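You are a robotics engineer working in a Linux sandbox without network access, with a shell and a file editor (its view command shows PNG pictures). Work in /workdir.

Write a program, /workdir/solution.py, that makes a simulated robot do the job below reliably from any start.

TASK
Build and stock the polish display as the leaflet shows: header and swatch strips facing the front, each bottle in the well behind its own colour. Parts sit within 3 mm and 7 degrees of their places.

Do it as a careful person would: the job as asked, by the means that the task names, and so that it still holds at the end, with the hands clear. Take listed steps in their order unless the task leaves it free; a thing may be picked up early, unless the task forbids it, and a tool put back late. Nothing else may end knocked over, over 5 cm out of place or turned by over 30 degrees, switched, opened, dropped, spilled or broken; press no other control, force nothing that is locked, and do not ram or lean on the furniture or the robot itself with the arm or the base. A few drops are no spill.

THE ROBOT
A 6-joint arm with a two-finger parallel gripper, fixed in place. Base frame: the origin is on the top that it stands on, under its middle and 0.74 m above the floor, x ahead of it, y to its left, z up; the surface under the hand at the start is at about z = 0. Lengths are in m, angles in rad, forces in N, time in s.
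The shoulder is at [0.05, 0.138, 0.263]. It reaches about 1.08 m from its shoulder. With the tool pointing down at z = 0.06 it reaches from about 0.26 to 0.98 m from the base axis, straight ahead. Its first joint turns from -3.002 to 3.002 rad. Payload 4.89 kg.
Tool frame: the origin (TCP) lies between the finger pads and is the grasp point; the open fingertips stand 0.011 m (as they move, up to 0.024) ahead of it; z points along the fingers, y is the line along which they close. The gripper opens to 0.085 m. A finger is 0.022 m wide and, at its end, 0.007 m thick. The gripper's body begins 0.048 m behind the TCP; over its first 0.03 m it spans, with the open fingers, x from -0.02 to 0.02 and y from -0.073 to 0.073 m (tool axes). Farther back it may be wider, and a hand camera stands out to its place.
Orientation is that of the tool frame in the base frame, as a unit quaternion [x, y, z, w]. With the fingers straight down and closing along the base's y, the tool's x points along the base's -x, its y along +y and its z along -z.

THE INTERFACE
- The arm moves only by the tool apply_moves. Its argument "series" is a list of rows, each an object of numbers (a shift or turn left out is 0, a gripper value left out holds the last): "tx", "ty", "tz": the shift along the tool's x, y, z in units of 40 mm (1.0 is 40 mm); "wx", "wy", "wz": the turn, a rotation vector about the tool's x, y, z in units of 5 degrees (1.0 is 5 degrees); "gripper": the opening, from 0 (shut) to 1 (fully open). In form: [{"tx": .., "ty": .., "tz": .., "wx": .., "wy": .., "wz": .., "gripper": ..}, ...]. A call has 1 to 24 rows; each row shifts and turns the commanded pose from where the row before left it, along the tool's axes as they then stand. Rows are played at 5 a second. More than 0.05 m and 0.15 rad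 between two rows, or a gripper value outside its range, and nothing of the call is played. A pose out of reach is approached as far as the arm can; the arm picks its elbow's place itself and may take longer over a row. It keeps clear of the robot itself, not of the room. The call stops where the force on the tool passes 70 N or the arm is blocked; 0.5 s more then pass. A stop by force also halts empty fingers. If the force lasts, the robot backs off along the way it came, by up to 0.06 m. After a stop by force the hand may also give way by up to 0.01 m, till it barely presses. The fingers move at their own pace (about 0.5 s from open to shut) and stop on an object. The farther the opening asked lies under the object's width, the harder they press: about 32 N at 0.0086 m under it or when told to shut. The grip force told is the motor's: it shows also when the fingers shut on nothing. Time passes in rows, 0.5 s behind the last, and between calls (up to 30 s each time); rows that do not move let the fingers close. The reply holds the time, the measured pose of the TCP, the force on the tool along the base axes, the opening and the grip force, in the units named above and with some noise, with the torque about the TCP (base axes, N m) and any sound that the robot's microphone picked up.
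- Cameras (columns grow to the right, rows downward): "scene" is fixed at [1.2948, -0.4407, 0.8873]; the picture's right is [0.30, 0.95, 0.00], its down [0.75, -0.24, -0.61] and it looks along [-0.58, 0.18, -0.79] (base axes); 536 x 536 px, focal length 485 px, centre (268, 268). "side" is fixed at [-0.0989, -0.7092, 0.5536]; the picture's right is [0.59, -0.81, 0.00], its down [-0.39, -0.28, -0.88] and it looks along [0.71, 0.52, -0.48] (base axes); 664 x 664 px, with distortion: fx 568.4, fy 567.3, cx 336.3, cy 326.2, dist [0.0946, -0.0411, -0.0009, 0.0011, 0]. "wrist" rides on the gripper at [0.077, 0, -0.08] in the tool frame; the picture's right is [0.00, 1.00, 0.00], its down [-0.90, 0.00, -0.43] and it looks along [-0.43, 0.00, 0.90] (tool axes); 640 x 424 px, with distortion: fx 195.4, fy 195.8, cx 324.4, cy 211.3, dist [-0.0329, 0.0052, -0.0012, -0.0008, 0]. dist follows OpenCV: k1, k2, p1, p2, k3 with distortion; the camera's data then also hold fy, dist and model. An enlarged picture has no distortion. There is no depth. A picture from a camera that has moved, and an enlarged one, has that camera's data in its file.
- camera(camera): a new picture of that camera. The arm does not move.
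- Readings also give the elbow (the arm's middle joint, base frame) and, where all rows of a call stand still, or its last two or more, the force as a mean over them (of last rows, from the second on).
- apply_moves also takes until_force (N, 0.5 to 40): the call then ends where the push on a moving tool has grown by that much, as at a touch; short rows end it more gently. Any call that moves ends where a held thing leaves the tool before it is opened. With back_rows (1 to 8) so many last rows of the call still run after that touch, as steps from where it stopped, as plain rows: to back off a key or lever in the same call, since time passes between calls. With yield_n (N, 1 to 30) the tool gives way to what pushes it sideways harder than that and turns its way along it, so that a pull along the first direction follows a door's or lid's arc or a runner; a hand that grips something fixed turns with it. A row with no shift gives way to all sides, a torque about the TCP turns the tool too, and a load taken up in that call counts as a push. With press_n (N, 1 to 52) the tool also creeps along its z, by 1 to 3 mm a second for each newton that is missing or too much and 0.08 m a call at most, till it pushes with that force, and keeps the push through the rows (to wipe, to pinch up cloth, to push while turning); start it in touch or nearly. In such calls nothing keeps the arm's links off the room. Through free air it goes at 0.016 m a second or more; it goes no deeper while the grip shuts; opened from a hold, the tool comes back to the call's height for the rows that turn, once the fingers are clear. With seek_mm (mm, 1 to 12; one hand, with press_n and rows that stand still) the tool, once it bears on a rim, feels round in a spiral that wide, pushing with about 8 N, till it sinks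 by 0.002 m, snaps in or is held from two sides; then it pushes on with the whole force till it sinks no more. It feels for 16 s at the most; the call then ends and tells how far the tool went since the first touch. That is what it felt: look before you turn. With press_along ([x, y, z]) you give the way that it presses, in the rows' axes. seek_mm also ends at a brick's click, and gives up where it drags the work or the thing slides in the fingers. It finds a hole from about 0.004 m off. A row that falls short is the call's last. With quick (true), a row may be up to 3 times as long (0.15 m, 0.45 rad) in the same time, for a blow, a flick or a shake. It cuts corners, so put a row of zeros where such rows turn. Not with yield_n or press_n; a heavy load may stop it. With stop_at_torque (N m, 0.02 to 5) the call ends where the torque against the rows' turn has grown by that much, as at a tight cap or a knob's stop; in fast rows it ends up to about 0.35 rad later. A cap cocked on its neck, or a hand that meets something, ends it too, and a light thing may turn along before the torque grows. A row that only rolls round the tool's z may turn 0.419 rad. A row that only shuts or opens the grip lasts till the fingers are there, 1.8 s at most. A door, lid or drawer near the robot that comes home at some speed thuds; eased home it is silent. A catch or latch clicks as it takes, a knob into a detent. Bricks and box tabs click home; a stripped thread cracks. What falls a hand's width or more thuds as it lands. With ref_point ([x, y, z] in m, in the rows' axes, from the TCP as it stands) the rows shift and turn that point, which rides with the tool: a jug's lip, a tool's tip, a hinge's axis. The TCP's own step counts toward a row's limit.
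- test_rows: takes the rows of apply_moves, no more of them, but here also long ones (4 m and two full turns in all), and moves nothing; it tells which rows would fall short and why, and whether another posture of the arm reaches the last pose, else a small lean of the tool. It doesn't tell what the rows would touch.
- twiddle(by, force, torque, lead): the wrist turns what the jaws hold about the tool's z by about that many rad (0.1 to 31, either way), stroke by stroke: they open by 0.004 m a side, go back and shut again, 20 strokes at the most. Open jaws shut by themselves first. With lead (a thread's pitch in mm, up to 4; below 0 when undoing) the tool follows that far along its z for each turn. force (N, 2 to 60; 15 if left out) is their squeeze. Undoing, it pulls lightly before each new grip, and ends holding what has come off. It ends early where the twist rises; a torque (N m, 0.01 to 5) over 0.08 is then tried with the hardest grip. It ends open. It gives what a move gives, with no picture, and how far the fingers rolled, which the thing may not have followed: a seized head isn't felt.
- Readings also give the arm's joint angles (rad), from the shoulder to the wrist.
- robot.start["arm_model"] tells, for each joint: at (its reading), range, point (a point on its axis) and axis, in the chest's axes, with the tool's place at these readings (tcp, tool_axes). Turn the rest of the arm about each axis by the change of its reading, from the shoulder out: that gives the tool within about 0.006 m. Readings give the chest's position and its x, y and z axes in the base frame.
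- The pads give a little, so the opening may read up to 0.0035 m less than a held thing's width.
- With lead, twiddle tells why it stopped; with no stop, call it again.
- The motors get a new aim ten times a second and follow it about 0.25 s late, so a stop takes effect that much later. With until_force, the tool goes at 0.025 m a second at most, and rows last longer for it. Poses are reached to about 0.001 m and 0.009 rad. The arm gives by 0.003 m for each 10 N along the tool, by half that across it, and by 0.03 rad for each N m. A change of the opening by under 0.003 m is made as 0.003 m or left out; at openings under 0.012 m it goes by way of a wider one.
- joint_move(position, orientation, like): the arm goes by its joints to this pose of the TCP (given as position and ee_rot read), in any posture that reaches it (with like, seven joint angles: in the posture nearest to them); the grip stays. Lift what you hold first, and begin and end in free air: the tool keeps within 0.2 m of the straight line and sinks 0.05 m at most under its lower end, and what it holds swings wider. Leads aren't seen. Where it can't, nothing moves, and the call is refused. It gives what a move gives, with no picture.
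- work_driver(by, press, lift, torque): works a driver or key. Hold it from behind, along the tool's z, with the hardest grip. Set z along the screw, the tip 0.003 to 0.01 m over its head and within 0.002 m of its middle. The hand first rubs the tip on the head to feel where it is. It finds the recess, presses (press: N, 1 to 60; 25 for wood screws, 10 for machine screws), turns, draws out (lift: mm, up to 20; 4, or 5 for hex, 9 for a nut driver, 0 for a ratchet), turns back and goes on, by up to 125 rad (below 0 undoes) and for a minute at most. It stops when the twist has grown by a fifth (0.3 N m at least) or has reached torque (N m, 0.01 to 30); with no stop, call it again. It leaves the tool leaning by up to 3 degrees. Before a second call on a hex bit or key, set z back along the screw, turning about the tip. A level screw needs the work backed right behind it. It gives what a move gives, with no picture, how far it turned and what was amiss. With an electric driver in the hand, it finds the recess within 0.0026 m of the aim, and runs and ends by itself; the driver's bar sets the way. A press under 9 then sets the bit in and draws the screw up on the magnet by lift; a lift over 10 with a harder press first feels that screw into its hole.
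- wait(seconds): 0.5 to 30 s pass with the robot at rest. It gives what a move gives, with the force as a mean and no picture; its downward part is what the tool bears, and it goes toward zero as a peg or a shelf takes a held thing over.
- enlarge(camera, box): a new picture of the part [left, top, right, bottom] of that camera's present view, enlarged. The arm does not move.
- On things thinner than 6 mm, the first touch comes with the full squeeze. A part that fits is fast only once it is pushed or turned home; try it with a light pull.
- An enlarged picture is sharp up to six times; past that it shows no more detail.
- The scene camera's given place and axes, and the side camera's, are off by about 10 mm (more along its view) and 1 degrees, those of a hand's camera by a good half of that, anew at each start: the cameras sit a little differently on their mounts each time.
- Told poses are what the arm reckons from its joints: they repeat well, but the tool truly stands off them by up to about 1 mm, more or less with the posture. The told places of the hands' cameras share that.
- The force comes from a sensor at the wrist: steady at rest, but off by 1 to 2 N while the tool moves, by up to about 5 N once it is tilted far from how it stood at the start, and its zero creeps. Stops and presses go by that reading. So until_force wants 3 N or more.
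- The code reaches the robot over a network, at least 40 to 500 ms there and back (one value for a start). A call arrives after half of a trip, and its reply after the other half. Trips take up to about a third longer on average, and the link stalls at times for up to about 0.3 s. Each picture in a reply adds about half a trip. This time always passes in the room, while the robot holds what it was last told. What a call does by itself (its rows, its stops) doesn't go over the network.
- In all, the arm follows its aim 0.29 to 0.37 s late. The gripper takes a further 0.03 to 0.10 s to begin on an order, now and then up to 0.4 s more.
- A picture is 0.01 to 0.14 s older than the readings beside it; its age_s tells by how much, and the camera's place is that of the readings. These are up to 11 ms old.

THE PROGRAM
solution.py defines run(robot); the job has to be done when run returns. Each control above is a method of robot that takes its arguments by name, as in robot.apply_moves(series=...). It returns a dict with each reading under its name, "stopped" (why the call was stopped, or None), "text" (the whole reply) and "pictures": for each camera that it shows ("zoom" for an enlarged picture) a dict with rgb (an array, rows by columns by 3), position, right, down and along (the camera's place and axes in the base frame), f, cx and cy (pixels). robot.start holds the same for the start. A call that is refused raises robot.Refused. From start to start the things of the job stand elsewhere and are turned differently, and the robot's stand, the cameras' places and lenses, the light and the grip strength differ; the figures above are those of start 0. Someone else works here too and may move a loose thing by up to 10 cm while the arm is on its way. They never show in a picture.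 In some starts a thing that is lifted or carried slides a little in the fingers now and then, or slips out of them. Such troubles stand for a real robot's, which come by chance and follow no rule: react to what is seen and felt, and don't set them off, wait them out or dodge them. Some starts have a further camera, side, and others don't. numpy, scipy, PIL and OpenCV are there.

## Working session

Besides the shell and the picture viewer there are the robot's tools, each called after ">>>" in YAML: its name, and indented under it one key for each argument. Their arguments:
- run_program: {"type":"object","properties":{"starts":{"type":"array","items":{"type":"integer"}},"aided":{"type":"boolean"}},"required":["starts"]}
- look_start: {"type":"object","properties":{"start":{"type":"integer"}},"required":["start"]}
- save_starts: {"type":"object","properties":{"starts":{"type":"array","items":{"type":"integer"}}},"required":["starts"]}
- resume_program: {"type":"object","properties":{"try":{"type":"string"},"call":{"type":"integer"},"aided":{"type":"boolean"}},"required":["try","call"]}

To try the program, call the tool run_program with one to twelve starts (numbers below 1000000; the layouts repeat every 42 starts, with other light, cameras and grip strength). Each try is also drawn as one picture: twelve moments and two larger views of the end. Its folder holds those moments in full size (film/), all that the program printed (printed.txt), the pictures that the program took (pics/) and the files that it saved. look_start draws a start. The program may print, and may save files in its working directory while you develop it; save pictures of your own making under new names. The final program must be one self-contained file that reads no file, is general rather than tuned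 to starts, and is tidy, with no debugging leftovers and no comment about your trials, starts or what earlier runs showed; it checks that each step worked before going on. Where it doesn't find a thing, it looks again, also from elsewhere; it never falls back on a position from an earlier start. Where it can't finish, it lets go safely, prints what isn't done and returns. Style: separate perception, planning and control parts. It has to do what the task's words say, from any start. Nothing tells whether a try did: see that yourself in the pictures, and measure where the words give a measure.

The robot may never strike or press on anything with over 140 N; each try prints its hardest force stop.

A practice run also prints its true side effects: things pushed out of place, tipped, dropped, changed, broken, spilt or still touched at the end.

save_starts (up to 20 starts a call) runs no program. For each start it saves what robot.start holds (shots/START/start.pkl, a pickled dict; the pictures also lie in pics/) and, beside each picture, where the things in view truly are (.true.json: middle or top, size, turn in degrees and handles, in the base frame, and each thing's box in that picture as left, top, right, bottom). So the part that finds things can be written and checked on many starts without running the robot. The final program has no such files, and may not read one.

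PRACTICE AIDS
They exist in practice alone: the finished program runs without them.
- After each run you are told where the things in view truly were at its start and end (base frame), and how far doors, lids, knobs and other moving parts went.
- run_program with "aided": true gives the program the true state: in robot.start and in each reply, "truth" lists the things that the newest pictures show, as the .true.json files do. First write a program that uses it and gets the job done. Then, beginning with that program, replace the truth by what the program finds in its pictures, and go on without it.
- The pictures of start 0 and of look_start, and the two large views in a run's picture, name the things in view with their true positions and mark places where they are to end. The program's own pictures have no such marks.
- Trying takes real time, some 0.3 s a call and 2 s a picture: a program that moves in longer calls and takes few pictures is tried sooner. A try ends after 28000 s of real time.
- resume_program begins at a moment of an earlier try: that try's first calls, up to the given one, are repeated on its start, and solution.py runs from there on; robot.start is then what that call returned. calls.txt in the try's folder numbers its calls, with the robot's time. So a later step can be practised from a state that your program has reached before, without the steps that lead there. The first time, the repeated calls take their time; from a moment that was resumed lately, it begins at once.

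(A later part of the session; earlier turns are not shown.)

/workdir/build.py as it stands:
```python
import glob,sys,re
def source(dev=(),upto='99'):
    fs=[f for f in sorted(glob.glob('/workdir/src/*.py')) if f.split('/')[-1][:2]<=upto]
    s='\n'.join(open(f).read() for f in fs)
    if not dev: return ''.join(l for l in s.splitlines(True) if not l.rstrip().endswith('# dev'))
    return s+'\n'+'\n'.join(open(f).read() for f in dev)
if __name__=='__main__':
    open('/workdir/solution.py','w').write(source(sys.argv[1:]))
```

```bash
cd /workdir && wc -l src/* hooks.py build.py && cat src/00_head.py src/10_geometry.py src/20_shapes.py
```

```text
   15 src/00_head.py
   93 src/10_geometry.py
  156 src/20_shapes.py
  162 src/30_vision.py
  215 src/40_search.py
  234 src/45_world.py
   94 src/50_plan.py
  151 src/55_steps.py
   99 src/60_arm.py
  392 src/70_job.py
   59 hooks.py
    8 build.py
 1678 total
"""Builds and stocks the nail polish display.

Perception finds the parts by laying edge models over the camera pictures,
planning chooses grasps and routes, control moves the arm, and the job at the
end ties these together and checks each step.
"""
from contextlib import suppress
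from itertools import islice, product

import cv2
import numpy as np
from numpy.linalg import inv
from scipy.optimize import linear_sum_assignment
from scipy.spatial.transform import Rotation

# ----------------------------------------------------------------------------
# Geometry: poses are 4 x 4 matrices, lengths in m, angles in degrees
# ----------------------------------------------------------------------------
X, Y, Z = np.eye(3)


def pose(xyz=(0, 0, 0), yaw=0.0, pitch=0.0, roll=0.0):
    T = np.eye(4)
    T[:3, :3] = Rotation.from_euler("ZYX", [yaw, pitch, roll], degrees=True).as_matrix()
    T[:3, 3] = xyz
    return T


def frame(R, origin):
    T = np.eye(4)
    T[:3, :3] = R
    T[:3, 3] = origin
    return T


def twist(v):
    """Pose from a shift and a rotation vector (rad)."""
    return frame(cv2.Rodrigues(np.array(v[3:6], float))[0], v[:3])


def apply(T, points):
    return np.asarray(points, float) @ T[:3, :3].T + T[:3, 3]


def shifted(T, by):
    return frame(T[:3, :3], T[:3, 3] + by)


def raised(T, by):
    return shifted(T, Z * by)


def rotvec(R):
    return Rotation.from_matrix(R).as_rotvec()


def yaw_of(T):
    return np.degrees(np.arctan2(T[1, 0], T[0, 0]))


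def lean_of(T):
    return np.degrees(np.arccos(np.clip(T[2, 2], -1, 1)))


def wrap(angle):
    return (angle + 180.0) % 360.0 - 180.0


def unit(v):
    return v / np.maximum(np.linalg.norm(v, axis=-1, keepdims=True), 1e-12)


def apart(A, B):
    """Distance and angle between two poses."""
    return (np.linalg.norm(A[:3, 3] - B[:3, 3]),
            np.degrees(np.linalg.norm(rotvec(A[:3, :3].T @ B[:3, :3]))))


def box(x, y, z):
    """Box as its two corners, from its three ranges in mm."""
    return np.array([x, y, z], float).T / 1000


def corners(b):
    return np.array([[b[i, 0], b[j, 1], b[k, 2]] for i in (0, 1) for j in (0, 1) for k in (0, 1)])


def rays_hit(eye, points, boxes):
    """Which of the segments from eye to the points pass through one of the boxes."""
    d = points - eye
    d = np.where(np.abs(d) < 1e-9, 1e-9, d)[:, None]
    a, b = (boxes[:, 0] - eye) / d, (boxes[:, 1] - eye) / d
    near, far = np.minimum(a, b).max(2), np.maximum(a, b).min(2)
    return ((near < far) & (near < 1) & (far > 0)).any(1)


def skin(boxes, step=0.007):
    """Points spread over the faces of boxes."""
    points = []
    for low, high in boxes:
        mesh = np.stack(np.meshgrid(*(np.linspace(a, b, 2 + int((b - a) / step)) for a, b in zip(low, high))), -1)
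        points.append(mesh[((mesh == low) | (mesh == high)).any(-1)])
    return np.vstack(points)


def distance_to(points, T, boxes):
    beyond = np.abs(apply(inv(T), points)[:, None] - boxes.mean(1)) - (boxes[:, 1] - boxes[:, 0]) / 2
    return (np.linalg.norm(np.maximum(beyond, 0), axis=2) + np.minimum(beyond.max(2), 0)).min(1)

# ----------------------------------------------------------------------------
# Models of the parts, written in mm. A part's origin is the middle of its foot
# and its front faces -y. An edge sample is a row of: point, tangent, the
# normals of the two faces that meet there, and whether their crease shows.
# ----------------------------------------------------------------------------
def outline(points, step=5.0, trim=1.5):
    """Points and outward normals along an anticlockwise polygon."""
    samples = []
    for a, b in zip(np.array(points, float), np.roll(points, -1, 0)):
        length, along = np.linalg.norm(b - a), unit(b - a)
        end = min(trim, 0.35 * length)
        for s in np.linspace(end, length - end, max(3, round(length / step))):
            samples.append([*(a + s * along), along[1], -along[0]])
    return np.array(samples)


def oblong(x, y, width, depth, **spacing):
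    return outline([(x + i * width / 2, y + j * depth / 2)
                    for i, j in ((-1, -1), (1, -1), (1, 1), (-1, 1))], **spacing)


def ring(x, y, radius, count=20):
    angle = np.arange(count) * 2 * np.pi / count
    return np.c_[x + radius * np.cos(angle), y + radius * np.sin(angle), np.cos(angle), np.sin(angle)]


def sweep(path, profile, creases):
    """Edges left by drawing a profile of (offset, height) points along a path."""
    profile, out = np.array(profile, float), np.c_[path[:, 2:], np.zeros(len(path))]
    normals = [-d[1] * out + d[0] * Z for d in unit(np.diff(profile, axis=0))]
    return np.vstack([
        np.c_[(np.c_[path[:, :2], np.full(len(path), height)] + offset * out) / 1000,
              np.cross(Z, out), a, b, np.full(len(path), crease)]
        for (offset, height), a, b, crease in zip(profile[1:-1], normals, normals[1:], creases)])


def slab(path, low, high, bevel, crease=0):
    profile = [(-9, high), (-bevel, high), (0, high - bevel), (0, low + bevel), (-bevel, low), (-9, low)]
    return sweep(path, profile, (crease, 0, 0, crease))


def hollow(path, top, chamfer=1.8):
    profile = [(-9, top), (-chamfer, top), (0, top - chamfer), (0, top - 9)]
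    return sweep(path * [1, 1, -1, -1], profile, (1, 1))


def moved_edges(T, edges):
    turned = [edges[:, k:k + 3] @ T[:3, :3].T for k in (3, 6, 9)]
    return np.hstack([apply(T, edges[:, :3]), *turned, edges[:, 12:]])


def plate(points, thickness, bevel, step=4.0):
    """Edges of an upright plate whose face is a polygon in x and z."""
    edges = [slab(outline(points, step), -thickness / 2, thickness / 2, bevel, crease=1)]
    points = np.array(points, float)
    for before, at, after in zip(np.roll(points, 1, 0), points, np.roll(points, -1, 0)):
        a, b = unit(at - before), unit(after - at)
        if a[0] * b[1] - a[1] * b[0] > 0.9:
            x, y = (at + (b - a) * bevel / 2) / 1000
            edges += [[[x, y, s * thickness / 1000, *Z, a[1], -a[0], 0, b[1], -b[0], 0, 1]]
                      for s in (-0.24, -0.08, 0.08, 0.24)]
    return moved_edges(pose(roll=90), np.vstack(edges))


def printed(path, y):
    """Edges of a patch on an upright face that looks to the front."""
    return moved_edges(pose(roll=90), sweep(path, [(-1, -y), (0, -y), (1, -y)], (1,)))


def flanks(low, high, count, facets=20):
    """Edges down the side of a round thing, between two (radius, height) points."""
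    slope, edges = unit(np.subtract(high, low)), []
    for angle, s in product(np.arange(facets) * 2 * np.pi / facets, np.linspace(0, 1, count)):
        out = [np.array([np.cos(a), np.sin(a), 0]) for a in angle + np.array([0, -1, 1]) * np.pi / facets]
        radius, height = np.add(low, s * np.subtract(high, low)) / 1000
        edges.append([*(radius * out[0] + height * Z), *(slope[0] * out[0] + slope[1] * Z),
                      *(slope[1] * out[1] - slope[0] * Z), *(slope[1] * out[2] - slope[0] * Z), 0])
    return np.array(edges)


class Shape:
    """Edges to look for, boxes that stand for the solid, and spots that show its paint."""

    def __init__(self, edges, boxes, paint=None, spots=((0,), (0,), (0,))):
        self.edges, self.boxes = np.vstack(edges), np.array(boxes)
        self.paint, self.spots = paint, np.array(list(product(*spots))) / 1000
        self.bounds = np.array([self.boxes[:, 0].min(0), self.boxes[:, 1].max(0)])
        inset = np.minimum(0.0025, (self.boxes[:, 1] - self.boxes[:, 0]) / 4)
        self.cores = self.boxes + np.stack([inset, -inset], 1)


WELLS_X = (-72, -24, 24, 72)
SIDES_X = (-112, 112)

BASE = Shape(
    [slab(oblong(0, 0, 256, 200, trim=9), 0, 20, 1.0, crease=1), hollow(oblong(0, -85, 181, 4.85), 20),
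     *(hollow(oblong(x, 28, 9.3, 131), 20) for x in SIDES_X),
     *(hollow(ring(x, -59, 14.7), 20) for x in WELLS_X)],
    [box((-128, 128), (-100, 100), (0, 20))], "dark", ((-105, 0, 105), (-80, 0, 80), (18,)))

TIER = Shape(
    [slab(oblong(0, 0, 246, 53, trim=5), 0, 14, 0.8), hollow(oblong(0, -19, 181, 4.8), 14),
     *(hollow(oblong(x, 0, 9.6, 25.2), 14) for x in SIDES_X),
     *(hollow(ring(x, 7, 14.7), 14) for x in WELLS_X)],
    [box((-123, 123), (-26.5, 26.5), (0, 14))], "white", ((-96, -48, 0, 48, 96), (-8, 14), (12,)))

SIDE = Shape(
    [plate([(-65, 0), (65, 0), (65, 114), (58.4, 114), (58.4, 94), (53.6, 94), (53.6, 114), (47, 114),
            (47, 84), (30, 84), (30, 96), (6, 96), (6, 84), (-10, 84), (-10, 49.2), (-26, 49.2),
            (-26, 61.2), (-50, 61.2), (-50, 49.2), (-65, 49.2)], 8, 0.6)],
    [box(x, (-4, 4), (0, top)) for x, top in (((-65, 65), 49.2), ((-50, -26), 61.2), ((-10, 65), 84),
                                               ((6, 30), 96), ((47, 65), 114))],
    "pink", ((-52, -18, 18, 52), (0,), (25, 42)))

HEADER = Shape(
    [plate([(-107, 0), (107, 0), (107, 14), (125, 14), (125, 108), (123.1, 115), (118, 120.1), (111, 122),
            (-111, 122), (-118, 120.1), (-123.1, 115), (-125, 108), (-125, 14), (-107, 14)], 4, 0.5)],
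    [box((-107, 107), (-2, 2), (0, 122)), box((-125, 125), (-2, 2), (14, 118))],
    "purple", ((-105, -35, 35, 105), (0,), (40, 70, 112)))

STRIP = Shape(
    [plate([(-90, 0), (90, 0), (90, 25), (-90, 25)], 4, 0.5),
     *(printed(oblong(x, 16, 32, 13, trim=5), -2) for x in WELLS_X)],
    [box((-90, 90), (-2, 2), (0, 25))])

BOTTLE = Shape(
    [sweep(ring(0, 0, 0), [(0, 76), (6.7, 76), (7.6, 75), (8.5, 41), (0, 41)], (0, 0, 1)),
     sweep(ring(0, 0, 0), [(8, 40.5), (11.5, 36.5), (13.5, 30), (13.5, 1), (0, 1)], (0, 0, 0)),
     flanks((8.45, 44), (7.65, 73), 9), flanks((13.5, 6), (13.5, 28), 6)],
    [box((-13.5, 13.5), (-13.5, 13.5), (0, 38)), box((-8.5, 8.5), (-8.5, 8.5), (38, 76))],
    "dark", ((0,), (0,), (44, 52, 60, 68)))

LEAFLET = Shape(
    [plate([(-210, 0), (210, 0), (210, 297), (-210, 297)], 2, 0.1, 20),
     *(plate([(x, z), (x + 100, z), (x + 100, z + 130), (x, z + 130)], 0.4, 0.1, 20)
       for x, z in product((-200, -100, 0, 100), (8, 138)))],
    [box((-215, 215), (0, 20), (0, 302))], "white", ((-195, -100, 0, 100, 195), (0,), (16, 138, 262)))


def finger_tip(gap):
    """How far the fingertips stand ahead of the TCP at this opening."""
    return np.sqrt(0.05715 ** 2 - max(0.0, gap / 2 - 0.0054) ** 2) - 0.0324


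def hand_boxes(gap):
    """The gripper in the tool frame; the last box is its camera."""
    tip, pad = finger_tip(gap) * 1000, gap * 500
    flare = np.interp((0.36, 0.62, 0.88, 1), (0, 1), (pad + 31, 62 + pad / 4))
    bands = ((0, 7, 11, pad, pad + 7.5), (7, 15, 11, pad, pad + 11), (15, 38, 11, pad, pad + 14),
             (38, 52, 20, pad, pad + 31), (52, 62, 20, pad, flare[0]), (62, 72, 20, min(pad, 20), flare[1]),
             (72, 82, 20, min(pad, 8), flare[2]), (82, 112, 20, min(pad, 8), flare[3]))
    fingers = [box((-half, half), sorted((s * inner, s * outer)), (tip - back, tip - front))
               for s in (-1, 1) for front, back, half, inner, outer in bands]
    return np.array([*fingers, box((-38, 38), (-44, 44), (-240, -63)),
                     box((-56, -38), (-20, 20), (-132, -84)), box((38, 105), (-16, 16), (-124, -76))])
```

```bash
cd /workdir && cat src/30_vision.py src/40_search.py
```

```text
# ----------------------------------------------------------------------------
# Perception: pictures, and fitting a model to their edges
# ----------------------------------------------------------------------------
def picture_pose(picture):
    U, _, V = np.linalg.svd(np.array([picture[k] for k in ("right", "down", "along")], float).T)
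    return frame(U @ V, picture["position"])


class Camera:
    """A camera's lens, and how far its true place lies from the told one."""

    def __init__(self, name, picture):
        self.name, self.told = name, picture_pose(picture)
        self.f, self.centre = picture["f"], np.array([picture["cx"], picture["cy"]])
        self.size = np.array(picture["rgb"].shape[1::-1])
        self.radial = list(picture.get("dist", (0, 0)))[:2]
        self.error, self.slack = np.eye(4), 0.0003 if name == "wrist" else 0.0004
        pixels = picture["rgb"][::4, ::4].reshape(-1, 3).astype(float)
        pale = np.median(pixels[pixels.min(1) >= np.percentile(pixels.min(1), 60)], 0)
        self.cast = (pale / pale.mean()).astype(np.float32)

    def window(self, told, points):
        """The part of the whole picture that holds the points, or None."""
        q = apply(inv(told @ self.error), points)
        q = np.clip(q[:, :2] / np.maximum(q[:, 2:], 0.01), -2, 2)
        r2 = (q ** 2).sum(1, keepdims=True)
        uv = q * (1 + self.radial[0] * r2 + self.radial[1] * r2 ** 2) * self.f + self.centre
        low, high = np.clip(uv.min(0), 0, self.size), np.clip(uv.max(0), 0, self.size)
        if (high - low).min() < 4:
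            return None
        half = np.maximum((high - low) / 2, self.size / 12)
        middle = np.clip((low + high) / 2, half, self.size - half)
        return [int(v) for v in (*(middle - half), *(middle + half))]


class View:
    """An undistorted picture, with the solids that were in its way as (pose, boxes)."""

    def __init__(self, camera, picture, blockers=()):
        self.camera, self.told, self.blockers = camera, picture_pose(picture), list(blockers)
        self.f, self.centre = picture["f"], np.array([picture["cx"], picture["cy"]]) - 0.5
        self.rgb = picture["rgb"]
        self.size = np.array(self.rgb.shape[1::-1])
        self.image = cv2.GaussianBlur(self.rgb.astype(np.float32) / 255 / camera.cast, (0, 0), 0.7)
        self.fields = {}

    @property
    def pose(self):
        return self.told @ self.camera.error

    def project(self, points):
        q = apply(inv(self.pose), points)
        return q[..., :2] / np.maximum(q[..., 2:], 1e-3) * self.f + self.centre

    def shows(self, points, blockers=()):
        """Which points lie in the picture with nothing in front of them."""
        uv = self.project(points)
        free = ((uv > 4) & (uv < self.size - 5)).all(1)
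        for T, boxes in (*self.blockers, *blockers):
            back = inv(T)
            free[free] = ~rays_hit(apply(back, self.pose[:3, 3]), apply(back, points[free]), boxes)
        return free

    def sample(self, uv):
        uv = uv.astype(np.float32)
        return cv2.remap(self.image, uv[..., 0], uv[..., 1], cv2.INTER_LINEAR, borderMode=cv2.BORDER_REPLICATE)

    def edge_field(self, radius):
        """For eight directions, how clearly an edge runs that way within the radius (px) of each pixel."""
        if 0 not in self.fields:
            gx, gy = (cv2.Sobel(self.image, cv2.CV_32F, *order) / 8 for order in ((1, 0), (0, 1)))
            a, b = (cv2.GaussianBlur(m.sum(2), (0, 0), 1.0) for m in (gy * gy - gx * gx, -2 * gx * gy))
            power = np.hypot(a, b) / (self.image.mean(2) + 0.05)
            strength = power / (power + max(0.0003, 8 * np.median(power)))
            angle = np.arctan2(b, a)[..., None] - np.arange(8, dtype=np.float32) * np.float32(np.pi / 4)
            self.fields[0] = (255 * strength[..., None] * np.exp(3 * (np.cos(angle) - 1))).astype(np.uint8)
        radius = int(round(1.4 ** round(np.log(np.clip(radius, 1, 40)) / np.log(1.4))))
        if radius not in self.fields:
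            wide = cv2.dilate(self.fields[0], np.ones((2 * radius - 1,) * 2, np.uint8))
            wide = cv2.blur(wide, (radius // 2 * 2 + 1,) * 2).astype(np.int16)
            self.fields[radius] = ((wide - wide.sum(2, keepdims=True) // 12) // 2).astype(np.int8)
        return self.fields[radius]

    def steps_across(self, uv, normal, reach):
        """Offsets (px) and strengths (0 to 1) of the clearest steps of colour along each normal."""
        stride = max(0.5, reach / 24)
        s = np.arange(-reach - 2 * stride, reach + 2.01 * stride, stride)
        line = uv[:, None] + s[None, :, None] * normal[:, None]
        along = normal[:, None, ::-1] * [1, -1]
        colours = np.mean([self.sample(line + k * along) for k in (-2, -1, 0, 1, 2)], 0)
        slope = np.linalg.norm(colours[:, 2:] - colours[:, :-2], axis=2) / (4 * stride) ** 0.5
        slope /= np.sqrt(colours[:, 1:-1].mean(2) + 0.05) * 2 ** 0.5
        left, middle, right = slope[:, :-2], slope[:, 1:-1], slope[:, 2:]
        peak = middle * ((middle >= left) & (middle > right))
        offset = s[2:-2] + stride * np.clip(0.5 * (left - right) / np.minimum(left - 2 * middle + right, -1e-9), -1, 1)
        best = np.argsort(-peak, 1)[:, :4]
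        peak = np.maximum(np.take_along_axis(peak, best, 1) - 0.012, 0)
        return np.take_along_axis(offset, best, 1), peak / (peak + 0.02)


def edges_facing(eye, edges):
    """Which edges show from the eye (or eyes), as an outline or as a crease."""
    a, b = (eye @ edges[:, k:k + 3].T - (edges[:, :3] * edges[:, k:k + 3]).sum(1) for k in (6, 9))
    return (np.maximum(a, b) > 0) & ((np.minimum(a, b) <= 0) | (edges[:, 12] > 0))


def visible(view, shape, T, blockers):
    """Which of a shape's edges the view shows."""
    shown = edges_facing(apply(inv(T), view.pose[:3, 3]), shape.edges)
    shown[shown] = view.shows(apply(T, shape.edges[shown, :3]), [(T, shape.cores), *blockers])
    return shown


def edge_matches(view, edges, T, reach):
    """For each edge: how it moves with part and camera, where steps lie across it, how clear and how sure."""
    to_camera = inv(view.pose) @ T
    points, tangents = apply(to_camera, edges[:, :3]), edges[:, 3:6] @ to_camera[:3, :3].T
    across = unit(np.cross(points, tangents))
    pixel = points[:, 2] / view.f * np.linalg.norm(across[:, :2], axis=1)
    offsets, strengths = view.steps_across(view.project(apply(T, edges[:, :3])), unit(across[:, :2]),
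                                           max(2.0, reach / np.median(pixel)))
    in_part = across @ to_camera[:3, :3]
    motion = np.c_[in_part, np.cross(edges[:, :3], in_part), -across, -np.cross(points, across)]
    return motion, offsets * pixel[:, None], strengths, np.hypot(view.camera.slack, 0.6 * pixel)[:, None]


def spread(shift, turn):
    """Doubt about a pose along and about its own axes, from mm and degrees."""
    return np.r_[np.broadcast_to(shift, 3) / 1000, np.radians(np.broadcast_to(turn, 3))]


def as_twist(T):
    return np.r_[T[:3, 3], rotvec(T[:3, :3])]


def fit(views, shape, guess, doubt, blockers=(), reaches=(0.003, 0.0015, 0.001), camera_doubt=None):
    """The pose near the guess that lays the shape on the pictures' edges, and the share of edges met.

    With camera_doubt the error of the views' camera is adjusted as well.
    """
    T, support = guess, 0.0
    stiffness = np.r_[doubt, np.full(6, 1e-7) if camera_doubt is None else camera_doubt] ** -2.0
    for reach in reaches:
        seen = [(view, shape.edges[visible(view, shape, T, blockers)]) for view in views]
        matches = [edge_matches(view, edges, T, reach) for view, edges in seen if len(edges)]
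        if sum(len(m[0]) for m in matches) < 12:
            return guess, 0.0
        motion, offsets, strengths, noise = (np.concatenate(column) for column in zip(*matches))
        camera = views[0].camera
        drift = np.r_[as_twist(inv(guess) @ T), as_twist(camera.error) * (camera_doubt is not None)]
        step = np.zeros(12)
        for blur in reach * np.array([0.5, 0.4, 0.3, 0.2, 0.12, 0.06, 0, 0]):
            miss = offsets - (motion @ step)[:, None]
            near = strengths * np.exp(-0.5 * miss ** 2 / (noise ** 2 + blur ** 2))
            weight = near / (near.sum(1, keepdims=True) + 0.2) / (3 * noise) ** 2
            step = np.linalg.solve(motion.T @ (motion * weight.sum(1, keepdims=True)) + np.diag(stiffness),
                                   motion.T @ (weight * offsets).sum(1) - stiffness * drift)
        T, support = T @ twist(step[:6]), near.max(1).mean()
        if camera_doubt is not None:
            camera.error = camera.error @ twist(step[6:])
    return T, support

# ----------------------------------------------------------------------------
# Perception: searching many poses for a part
# ----------------------------------------------------------------------------
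PAINTS = {
    "dark": lambda r, g, b: np.maximum(np.maximum(r, g), b) < 0.45,
    "white": lambda r, g, b: (g > 0.5) & (np.abs(r - g) < 0.12) & (np.abs(b - g) < 0.15),
    "pink": lambda r, g, b: (r > 1.1 * g) & (b > 1.02 * g) & (r > b) & (r > 0.25),
    "purple": lambda r, g, b: (b > 1.2 * g) & (r > 1.1 * g) & (b > 0.95 * r),
}


def in_camera(view, poses, points):
    """Camera-frame poses, and the points' rays and pixel numbers (-1 outside the picture) for each pose."""
    to_camera = (inv(view.pose)[:3] @ poses).astype(np.float32)
    q = to_camera[:, :, :3] @ points.T.astype(np.float32) + to_camera[:, :, 3:]
    depth = np.maximum(q[:, 2], 1e-3)
    rays = q[:, 0] / depth, q[:, 1] / depth
    u, v = ((ray * np.float32(view.f) + np.float32(c + 0.5)).astype(np.int32) for ray, c in zip(rays, view.centre))
    inside = (u > 0) & (u < view.size[0]) & (v > 0) & (v < view.size[1])
    return to_camera, rays, np.where(inside, v * view.size[0] + u, -1)


def paint_share(views, shape, poses):
    """For each pose, the share of the shape's spots that show its paint."""
    right, seen = np.zeros(len(poses)), np.zeros(len(poses))
    for view in views:
        mask = PAINTS[shape.paint](*np.moveaxis(view.image, 2, 0)).ravel()
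        pixels = in_camera(view, poses, shape.spots)[2]
        right += (mask[pixels] & (pixels >= 0)).sum(1)
        seen += (pixels >= 0).sum(1)
    return right / np.maximum(seen, len(shape.spots) / 2)


def edge_share(views, shape, poses, tolerance, count, blockers=()):
    """For each pose, how well about so many of the shape's edges a view are met within the tolerance."""
    total, seen = np.zeros(len(poses)), np.zeros(len(poses))
    samples = poses[np.linspace(0, len(poses) - 1, 12).astype(int)]
    for view in views:
        chance = sum(visible(view, shape, T, blockers) for T in samples) / len(samples)
        if not chance.any():
            continue
        draw = np.random.default_rng(0).random(len(chance)) ** (1 / np.maximum(chance, 1e-9) ** 2)
        edges = shape.edges[np.argsort(-draw)[:min(count, np.count_nonzero(chance))]].astype(np.float32)
        distance = np.linalg.norm(poses[::1 + len(poses) // 500, :3, 3] - view.pose[:3, 3], axis=1)
        field = view.edge_field(tolerance * view.f / np.percentile(distance, 30)).reshape(-1, 8)
        for k in range(0, len(poses), 4000):
            to_camera, (u, v), pixels = in_camera(view, poses[k:k + 4000], edges[:, :3])
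            t = to_camera[:, :, :3] @ edges[:, 3:6].T
            way = np.rint(np.arctan2(t[:, 1] - v * t[:, 2], t[:, 0] - u * t[:, 2]) * (8 / np.pi)).astype(np.int32) & 7
            shown = (pixels >= 0) & edges_facing(-np.einsum("nji,nj->ni", to_camera[:, :, :3], to_camera[:, :, 3]), edges)
            total[k:k + 4000] += (field[pixels, way] * shown).sum(1) / 100
            seen[k:k + 4000] += shown.sum(1)
    return total / np.maximum(seen, 0.5 * seen.max() + 1e-9)


def grid(*axes):
    """All poses from lists of x, y, z and of turns (degrees) about x, y, z."""
    values = np.stack(np.meshgrid(*axes, indexing="ij"), -1).reshape(-1, 6)
    poses = np.tile(np.eye(4), (len(values), 1, 1))
    poses[:, :3, :3] = Rotation.from_rotvec(np.radians(values[:, 3:])).as_matrix()
    poses[:, :3, 3] = values[:, :3]
    return poses


def stirred(poses, changes):
    """Each pose shifted, and turned about its own origin, by each change (world axes)."""
    result = np.tile(np.eye(4), (len(poses), len(changes), 1, 1))
    result[..., :3, :3] = changes[:, :3, :3] @ poses[:, None, :3, :3]
    result[..., :3, 3] = changes[:, :3, 3] + poses[:, None, :3, 3]
    return result


def best_apart(poses, scores, cell, count, turns):
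    """The best poses, one from each cell of place and, if it matters, of direction."""
    order = np.argsort(-scores)[:40 * count]
    keys = np.c_[poses[order, :3, 3] / cell, poses[order, :3, :2].reshape(-1, 6) * 1.5 * turns]
    first = np.unique(np.rint(keys), axis=0, return_index=True)[1]
    return poses[order[np.sort(first)[:count]]]


def search(views, shape, rests, centre, radius, least, count=1, blockers=(), upset=False, **doubts):
    """Finds about so many things of a shape that lie in one of its rests, with more than the least support.

    An upset thing may also be somewhat raised or tilted. Gives (pose, support) for each, best first.
    """
    size, middle = np.linalg.norm(shape.bounds[1] - shape.bounds[0]), np.r_[shape.bounds.mean(0), 1]
    step = float(np.clip(size / 30, 0.004, 0.012))
    turn = min(10.0, np.degrees(2 * step / size))
    turns = not (shape is BOTTLE and all(lean_of(T) < 45 for T in rests))
    places = grid(*[np.arange(-radius, radius + step, step)] * 2, 0, 0, 0, 0)[:, :3, 3]
    places = places[np.linalg.norm(places, axis=1) <= radius] + [*centre[:2], 0]
    poses = []
    for rest, yaw in product(rests, np.arange(0, 360, turn) if turns else [0]):
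        batch = np.tile(pose(yaw=yaw) @ rest, (len(places), 1, 1))
        batch[:, :3, 3] += places
        poses.append(batch[paint_share(views, shape, batch) > 0.5] if shape.paint else batch)
    poses, found = np.concatenate(poses), []
    if not len(poses):
        return found
    scores = edge_share(views, shape, poses, step, int(np.clip(3e6 / len(poses), 20, 200)), blockers)

    def best_of(variants, tolerance):
        marks = edge_share(views, shape, variants.reshape(-1, 4, 4), tolerance, 300, blockers)
        marks = marks.reshape(variants.shape[:2])
        return variants[np.arange(len(variants)), marks.argmax(1)], marks.max(1)

    def refined(poses, scores):
        for keep, fraction in ((120 + 10 * count, 0.6), (35 + 5 * count, 0.35), (11 + 3 * count, 0.18)):
            shifts, angles = np.outer((step, turn), (-fraction, 0, fraction))
            poses = best_apart(poses, scores, 1.5 * step, keep, turns)
            poses, scores = best_of(stirred(poses, grid(shifts, shifts, 0, 0, 0, angles if turns else 0)), shifts[2])
            if upset:
                poses, scores = best_of(stirred(poses, grid(0, 0, shifts, angles, angles, 0)), shifts[2])
        return [fit(views, shape, T, resting_doubt(T, **doubts), blockers)
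                for T in best_apart(poses, scores, step, 5 + 2 * count, turns)]

    def outside(T, others):
        return distance_to((others @ middle)[:, :3], T, shape.bounds[None]) > 1.5 * step

    for _ in range(3):
        before = len(found)
        for T, support in sorted(refined(poses, scores), key=lambda result: -result[1]):
            if support > least and all(outside(other, T[None]) for other, _ in found):
                found.append((T, support))
                free = outside(T, poses)
                poses, scores = poses[free], scores[free]
        if len(found) == before or count == 1 or not len(poses):
            break
    return sorted(found, key=lambda result: -result[1])


def resting_doubt(T, shift=5.0, lift=2.0, turn=3.0, lean=0.3):
    """Doubt about a thing that rests on something level: large along it, small across it."""
    up = np.abs(T[2, :3]) > 0.75
    return spread(np.where(up, lift, shift), np.where(up, turn, lean))


def trace_slide(views, shape, guess, pivot, turn, doubt, blockers):
    """Finds a shape that may have slid in the pivot's x-z plane and turned about it. Gives (pose, support)."""
    shifts = np.arange(-0.016, 0.0161, 0.002)
    poses = pivot @ grid(shifts, 0, shifts, 0, np.linspace(-turn, turn, 25), 0) @ inv(pivot) @ guess
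    scores = edge_share(views, shape, poses, 0.0015, 250, blockers)
    fits = [fit(views, shape, T, doubt, blockers, (0.002, 0.001, 0.001))
            for T in (guess, *best_apart(poses, scores, 0.004, 4, True))]
    return max(fits, key=lambda found: found[1] - 0.002 * np.dot(apart(guess, found[0]), (1000, 1)))


def align_camera(views, shape, blockers):
    """Adjusts a fixed camera, which may be off by degrees, so that it sees the shape at the origin."""
    camera = views[0].camera
    camera.error = np.eye(4)
    for span, step in ((3.5, 0.25), (0.4, 0.08)):
        turns = np.arange(-span, span + 1e-6, step)
        changes = grid(0, 0, 0, turns, turns, np.linspace(-1, 1, 7) * min(2.5, 3 * span))
        place = views[0].pose
        scores = edge_share(views, shape, place @ changes @ inv(place), 0.036 * step, 500, blockers)
        camera.error = camera.error @ inv(changes[scores.argmax()])
    return fit(views, shape, np.eye(4), spread(0.001, 0.0001), blockers,
               (0.008, 0.005, 0.003, 0.002, 0.001, 0.001), spread(12, 1.2))[1]


# ----------------------------------------------------------------------------
# Perception: colours, kept as logarithms so that light adds a constant
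# ----------------------------------------------------------------------------
def colour_at(views, T, points, normals, blockers):
    """The middle colour of points (mm) on a part, over the views that face them; NaN if none does."""
    points = apply(T, np.array(points) / 1000)
    normals = np.broadcast_to(normals, points.shape) @ T[:3, :3].T
    samples = []
    for view in views:
        squareness = (unit(view.pose[:3, 3] - points) * normals).sum(1)
        shown = view.shows(points + 0.003 * normals, blockers) & (squareness > 0.25)
        colours = view.sample(view.project(points)[None])[0]
        samples.extend(np.repeat(colours[shown], np.rint(4 * squareness[shown]).astype(int), 0))
    return np.log(np.median(samples, 0) + 0.06) if samples else np.full(3, np.nan)


def face_colour(views, T, xs, zs, blockers):
    return colour_at(views, T, list(product(xs, [-2], zs)), -Y, blockers)


def swatch_colours(views, T, blockers):
    return np.array([face_colour(views, T, x + np.arange(-10, 11, 5), (14, 16, 18), blockers) for x in WELLS_X])


def strip_colour(views, T, blockers):
    return face_colour(views, T, (-50, -46, -2, 2, 46, 50), (12, 16, 20), blockers)


def lacquer_colour(views, T, blockers):
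    out = np.c_[ring(0, 0, 1)[:, :2], np.zeros(20)]
    bands = ((13.5, 25, 0.0), (13.5, 28, 0.0), (13.0, 31.5, 0.3), (12.2, 34, 0.3))
    return colour_at(views, T, np.vstack([out * radius + Z * z for radius, z, _ in bands]),
                     np.vstack([unit(out + Z * up) for _, _, up in bands]), blockers)


def print_contrast(views, shape, T, blockers):
    """How far the print on a strip's or the header's front stands out from its ground; NaN if unseen."""
    if shape is STRIP:
        marks, ground = swatch_colours(views, T, blockers), strip_colour(views, T, blockers)
    else:
        marks, ground = (face_colour(views, T, range(-100, 101, 10), zs, blockers) for zs in ((79.5, 81.5), (68, 72)))
    steps = np.linalg.norm(np.atleast_2d(marks) - ground, axis=1)
    return steps[np.isfinite(steps)].mean() if np.isfinite(steps).any() else np.nan


def match_colours(these, those):
    """For each of these colours, which of those is the same."""
    def features(colours):
        colours = np.nan_to_num(np.array(colours), nan=np.nanmean(colours))
        light = colours.mean(1, keepdims=True)
        return np.c_[colours - light, 0.8 * (light - light.mean())]

    return linear_sum_assignment(((features(these)[:, None] - features(those)) ** 2).sum(2))[1]
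```

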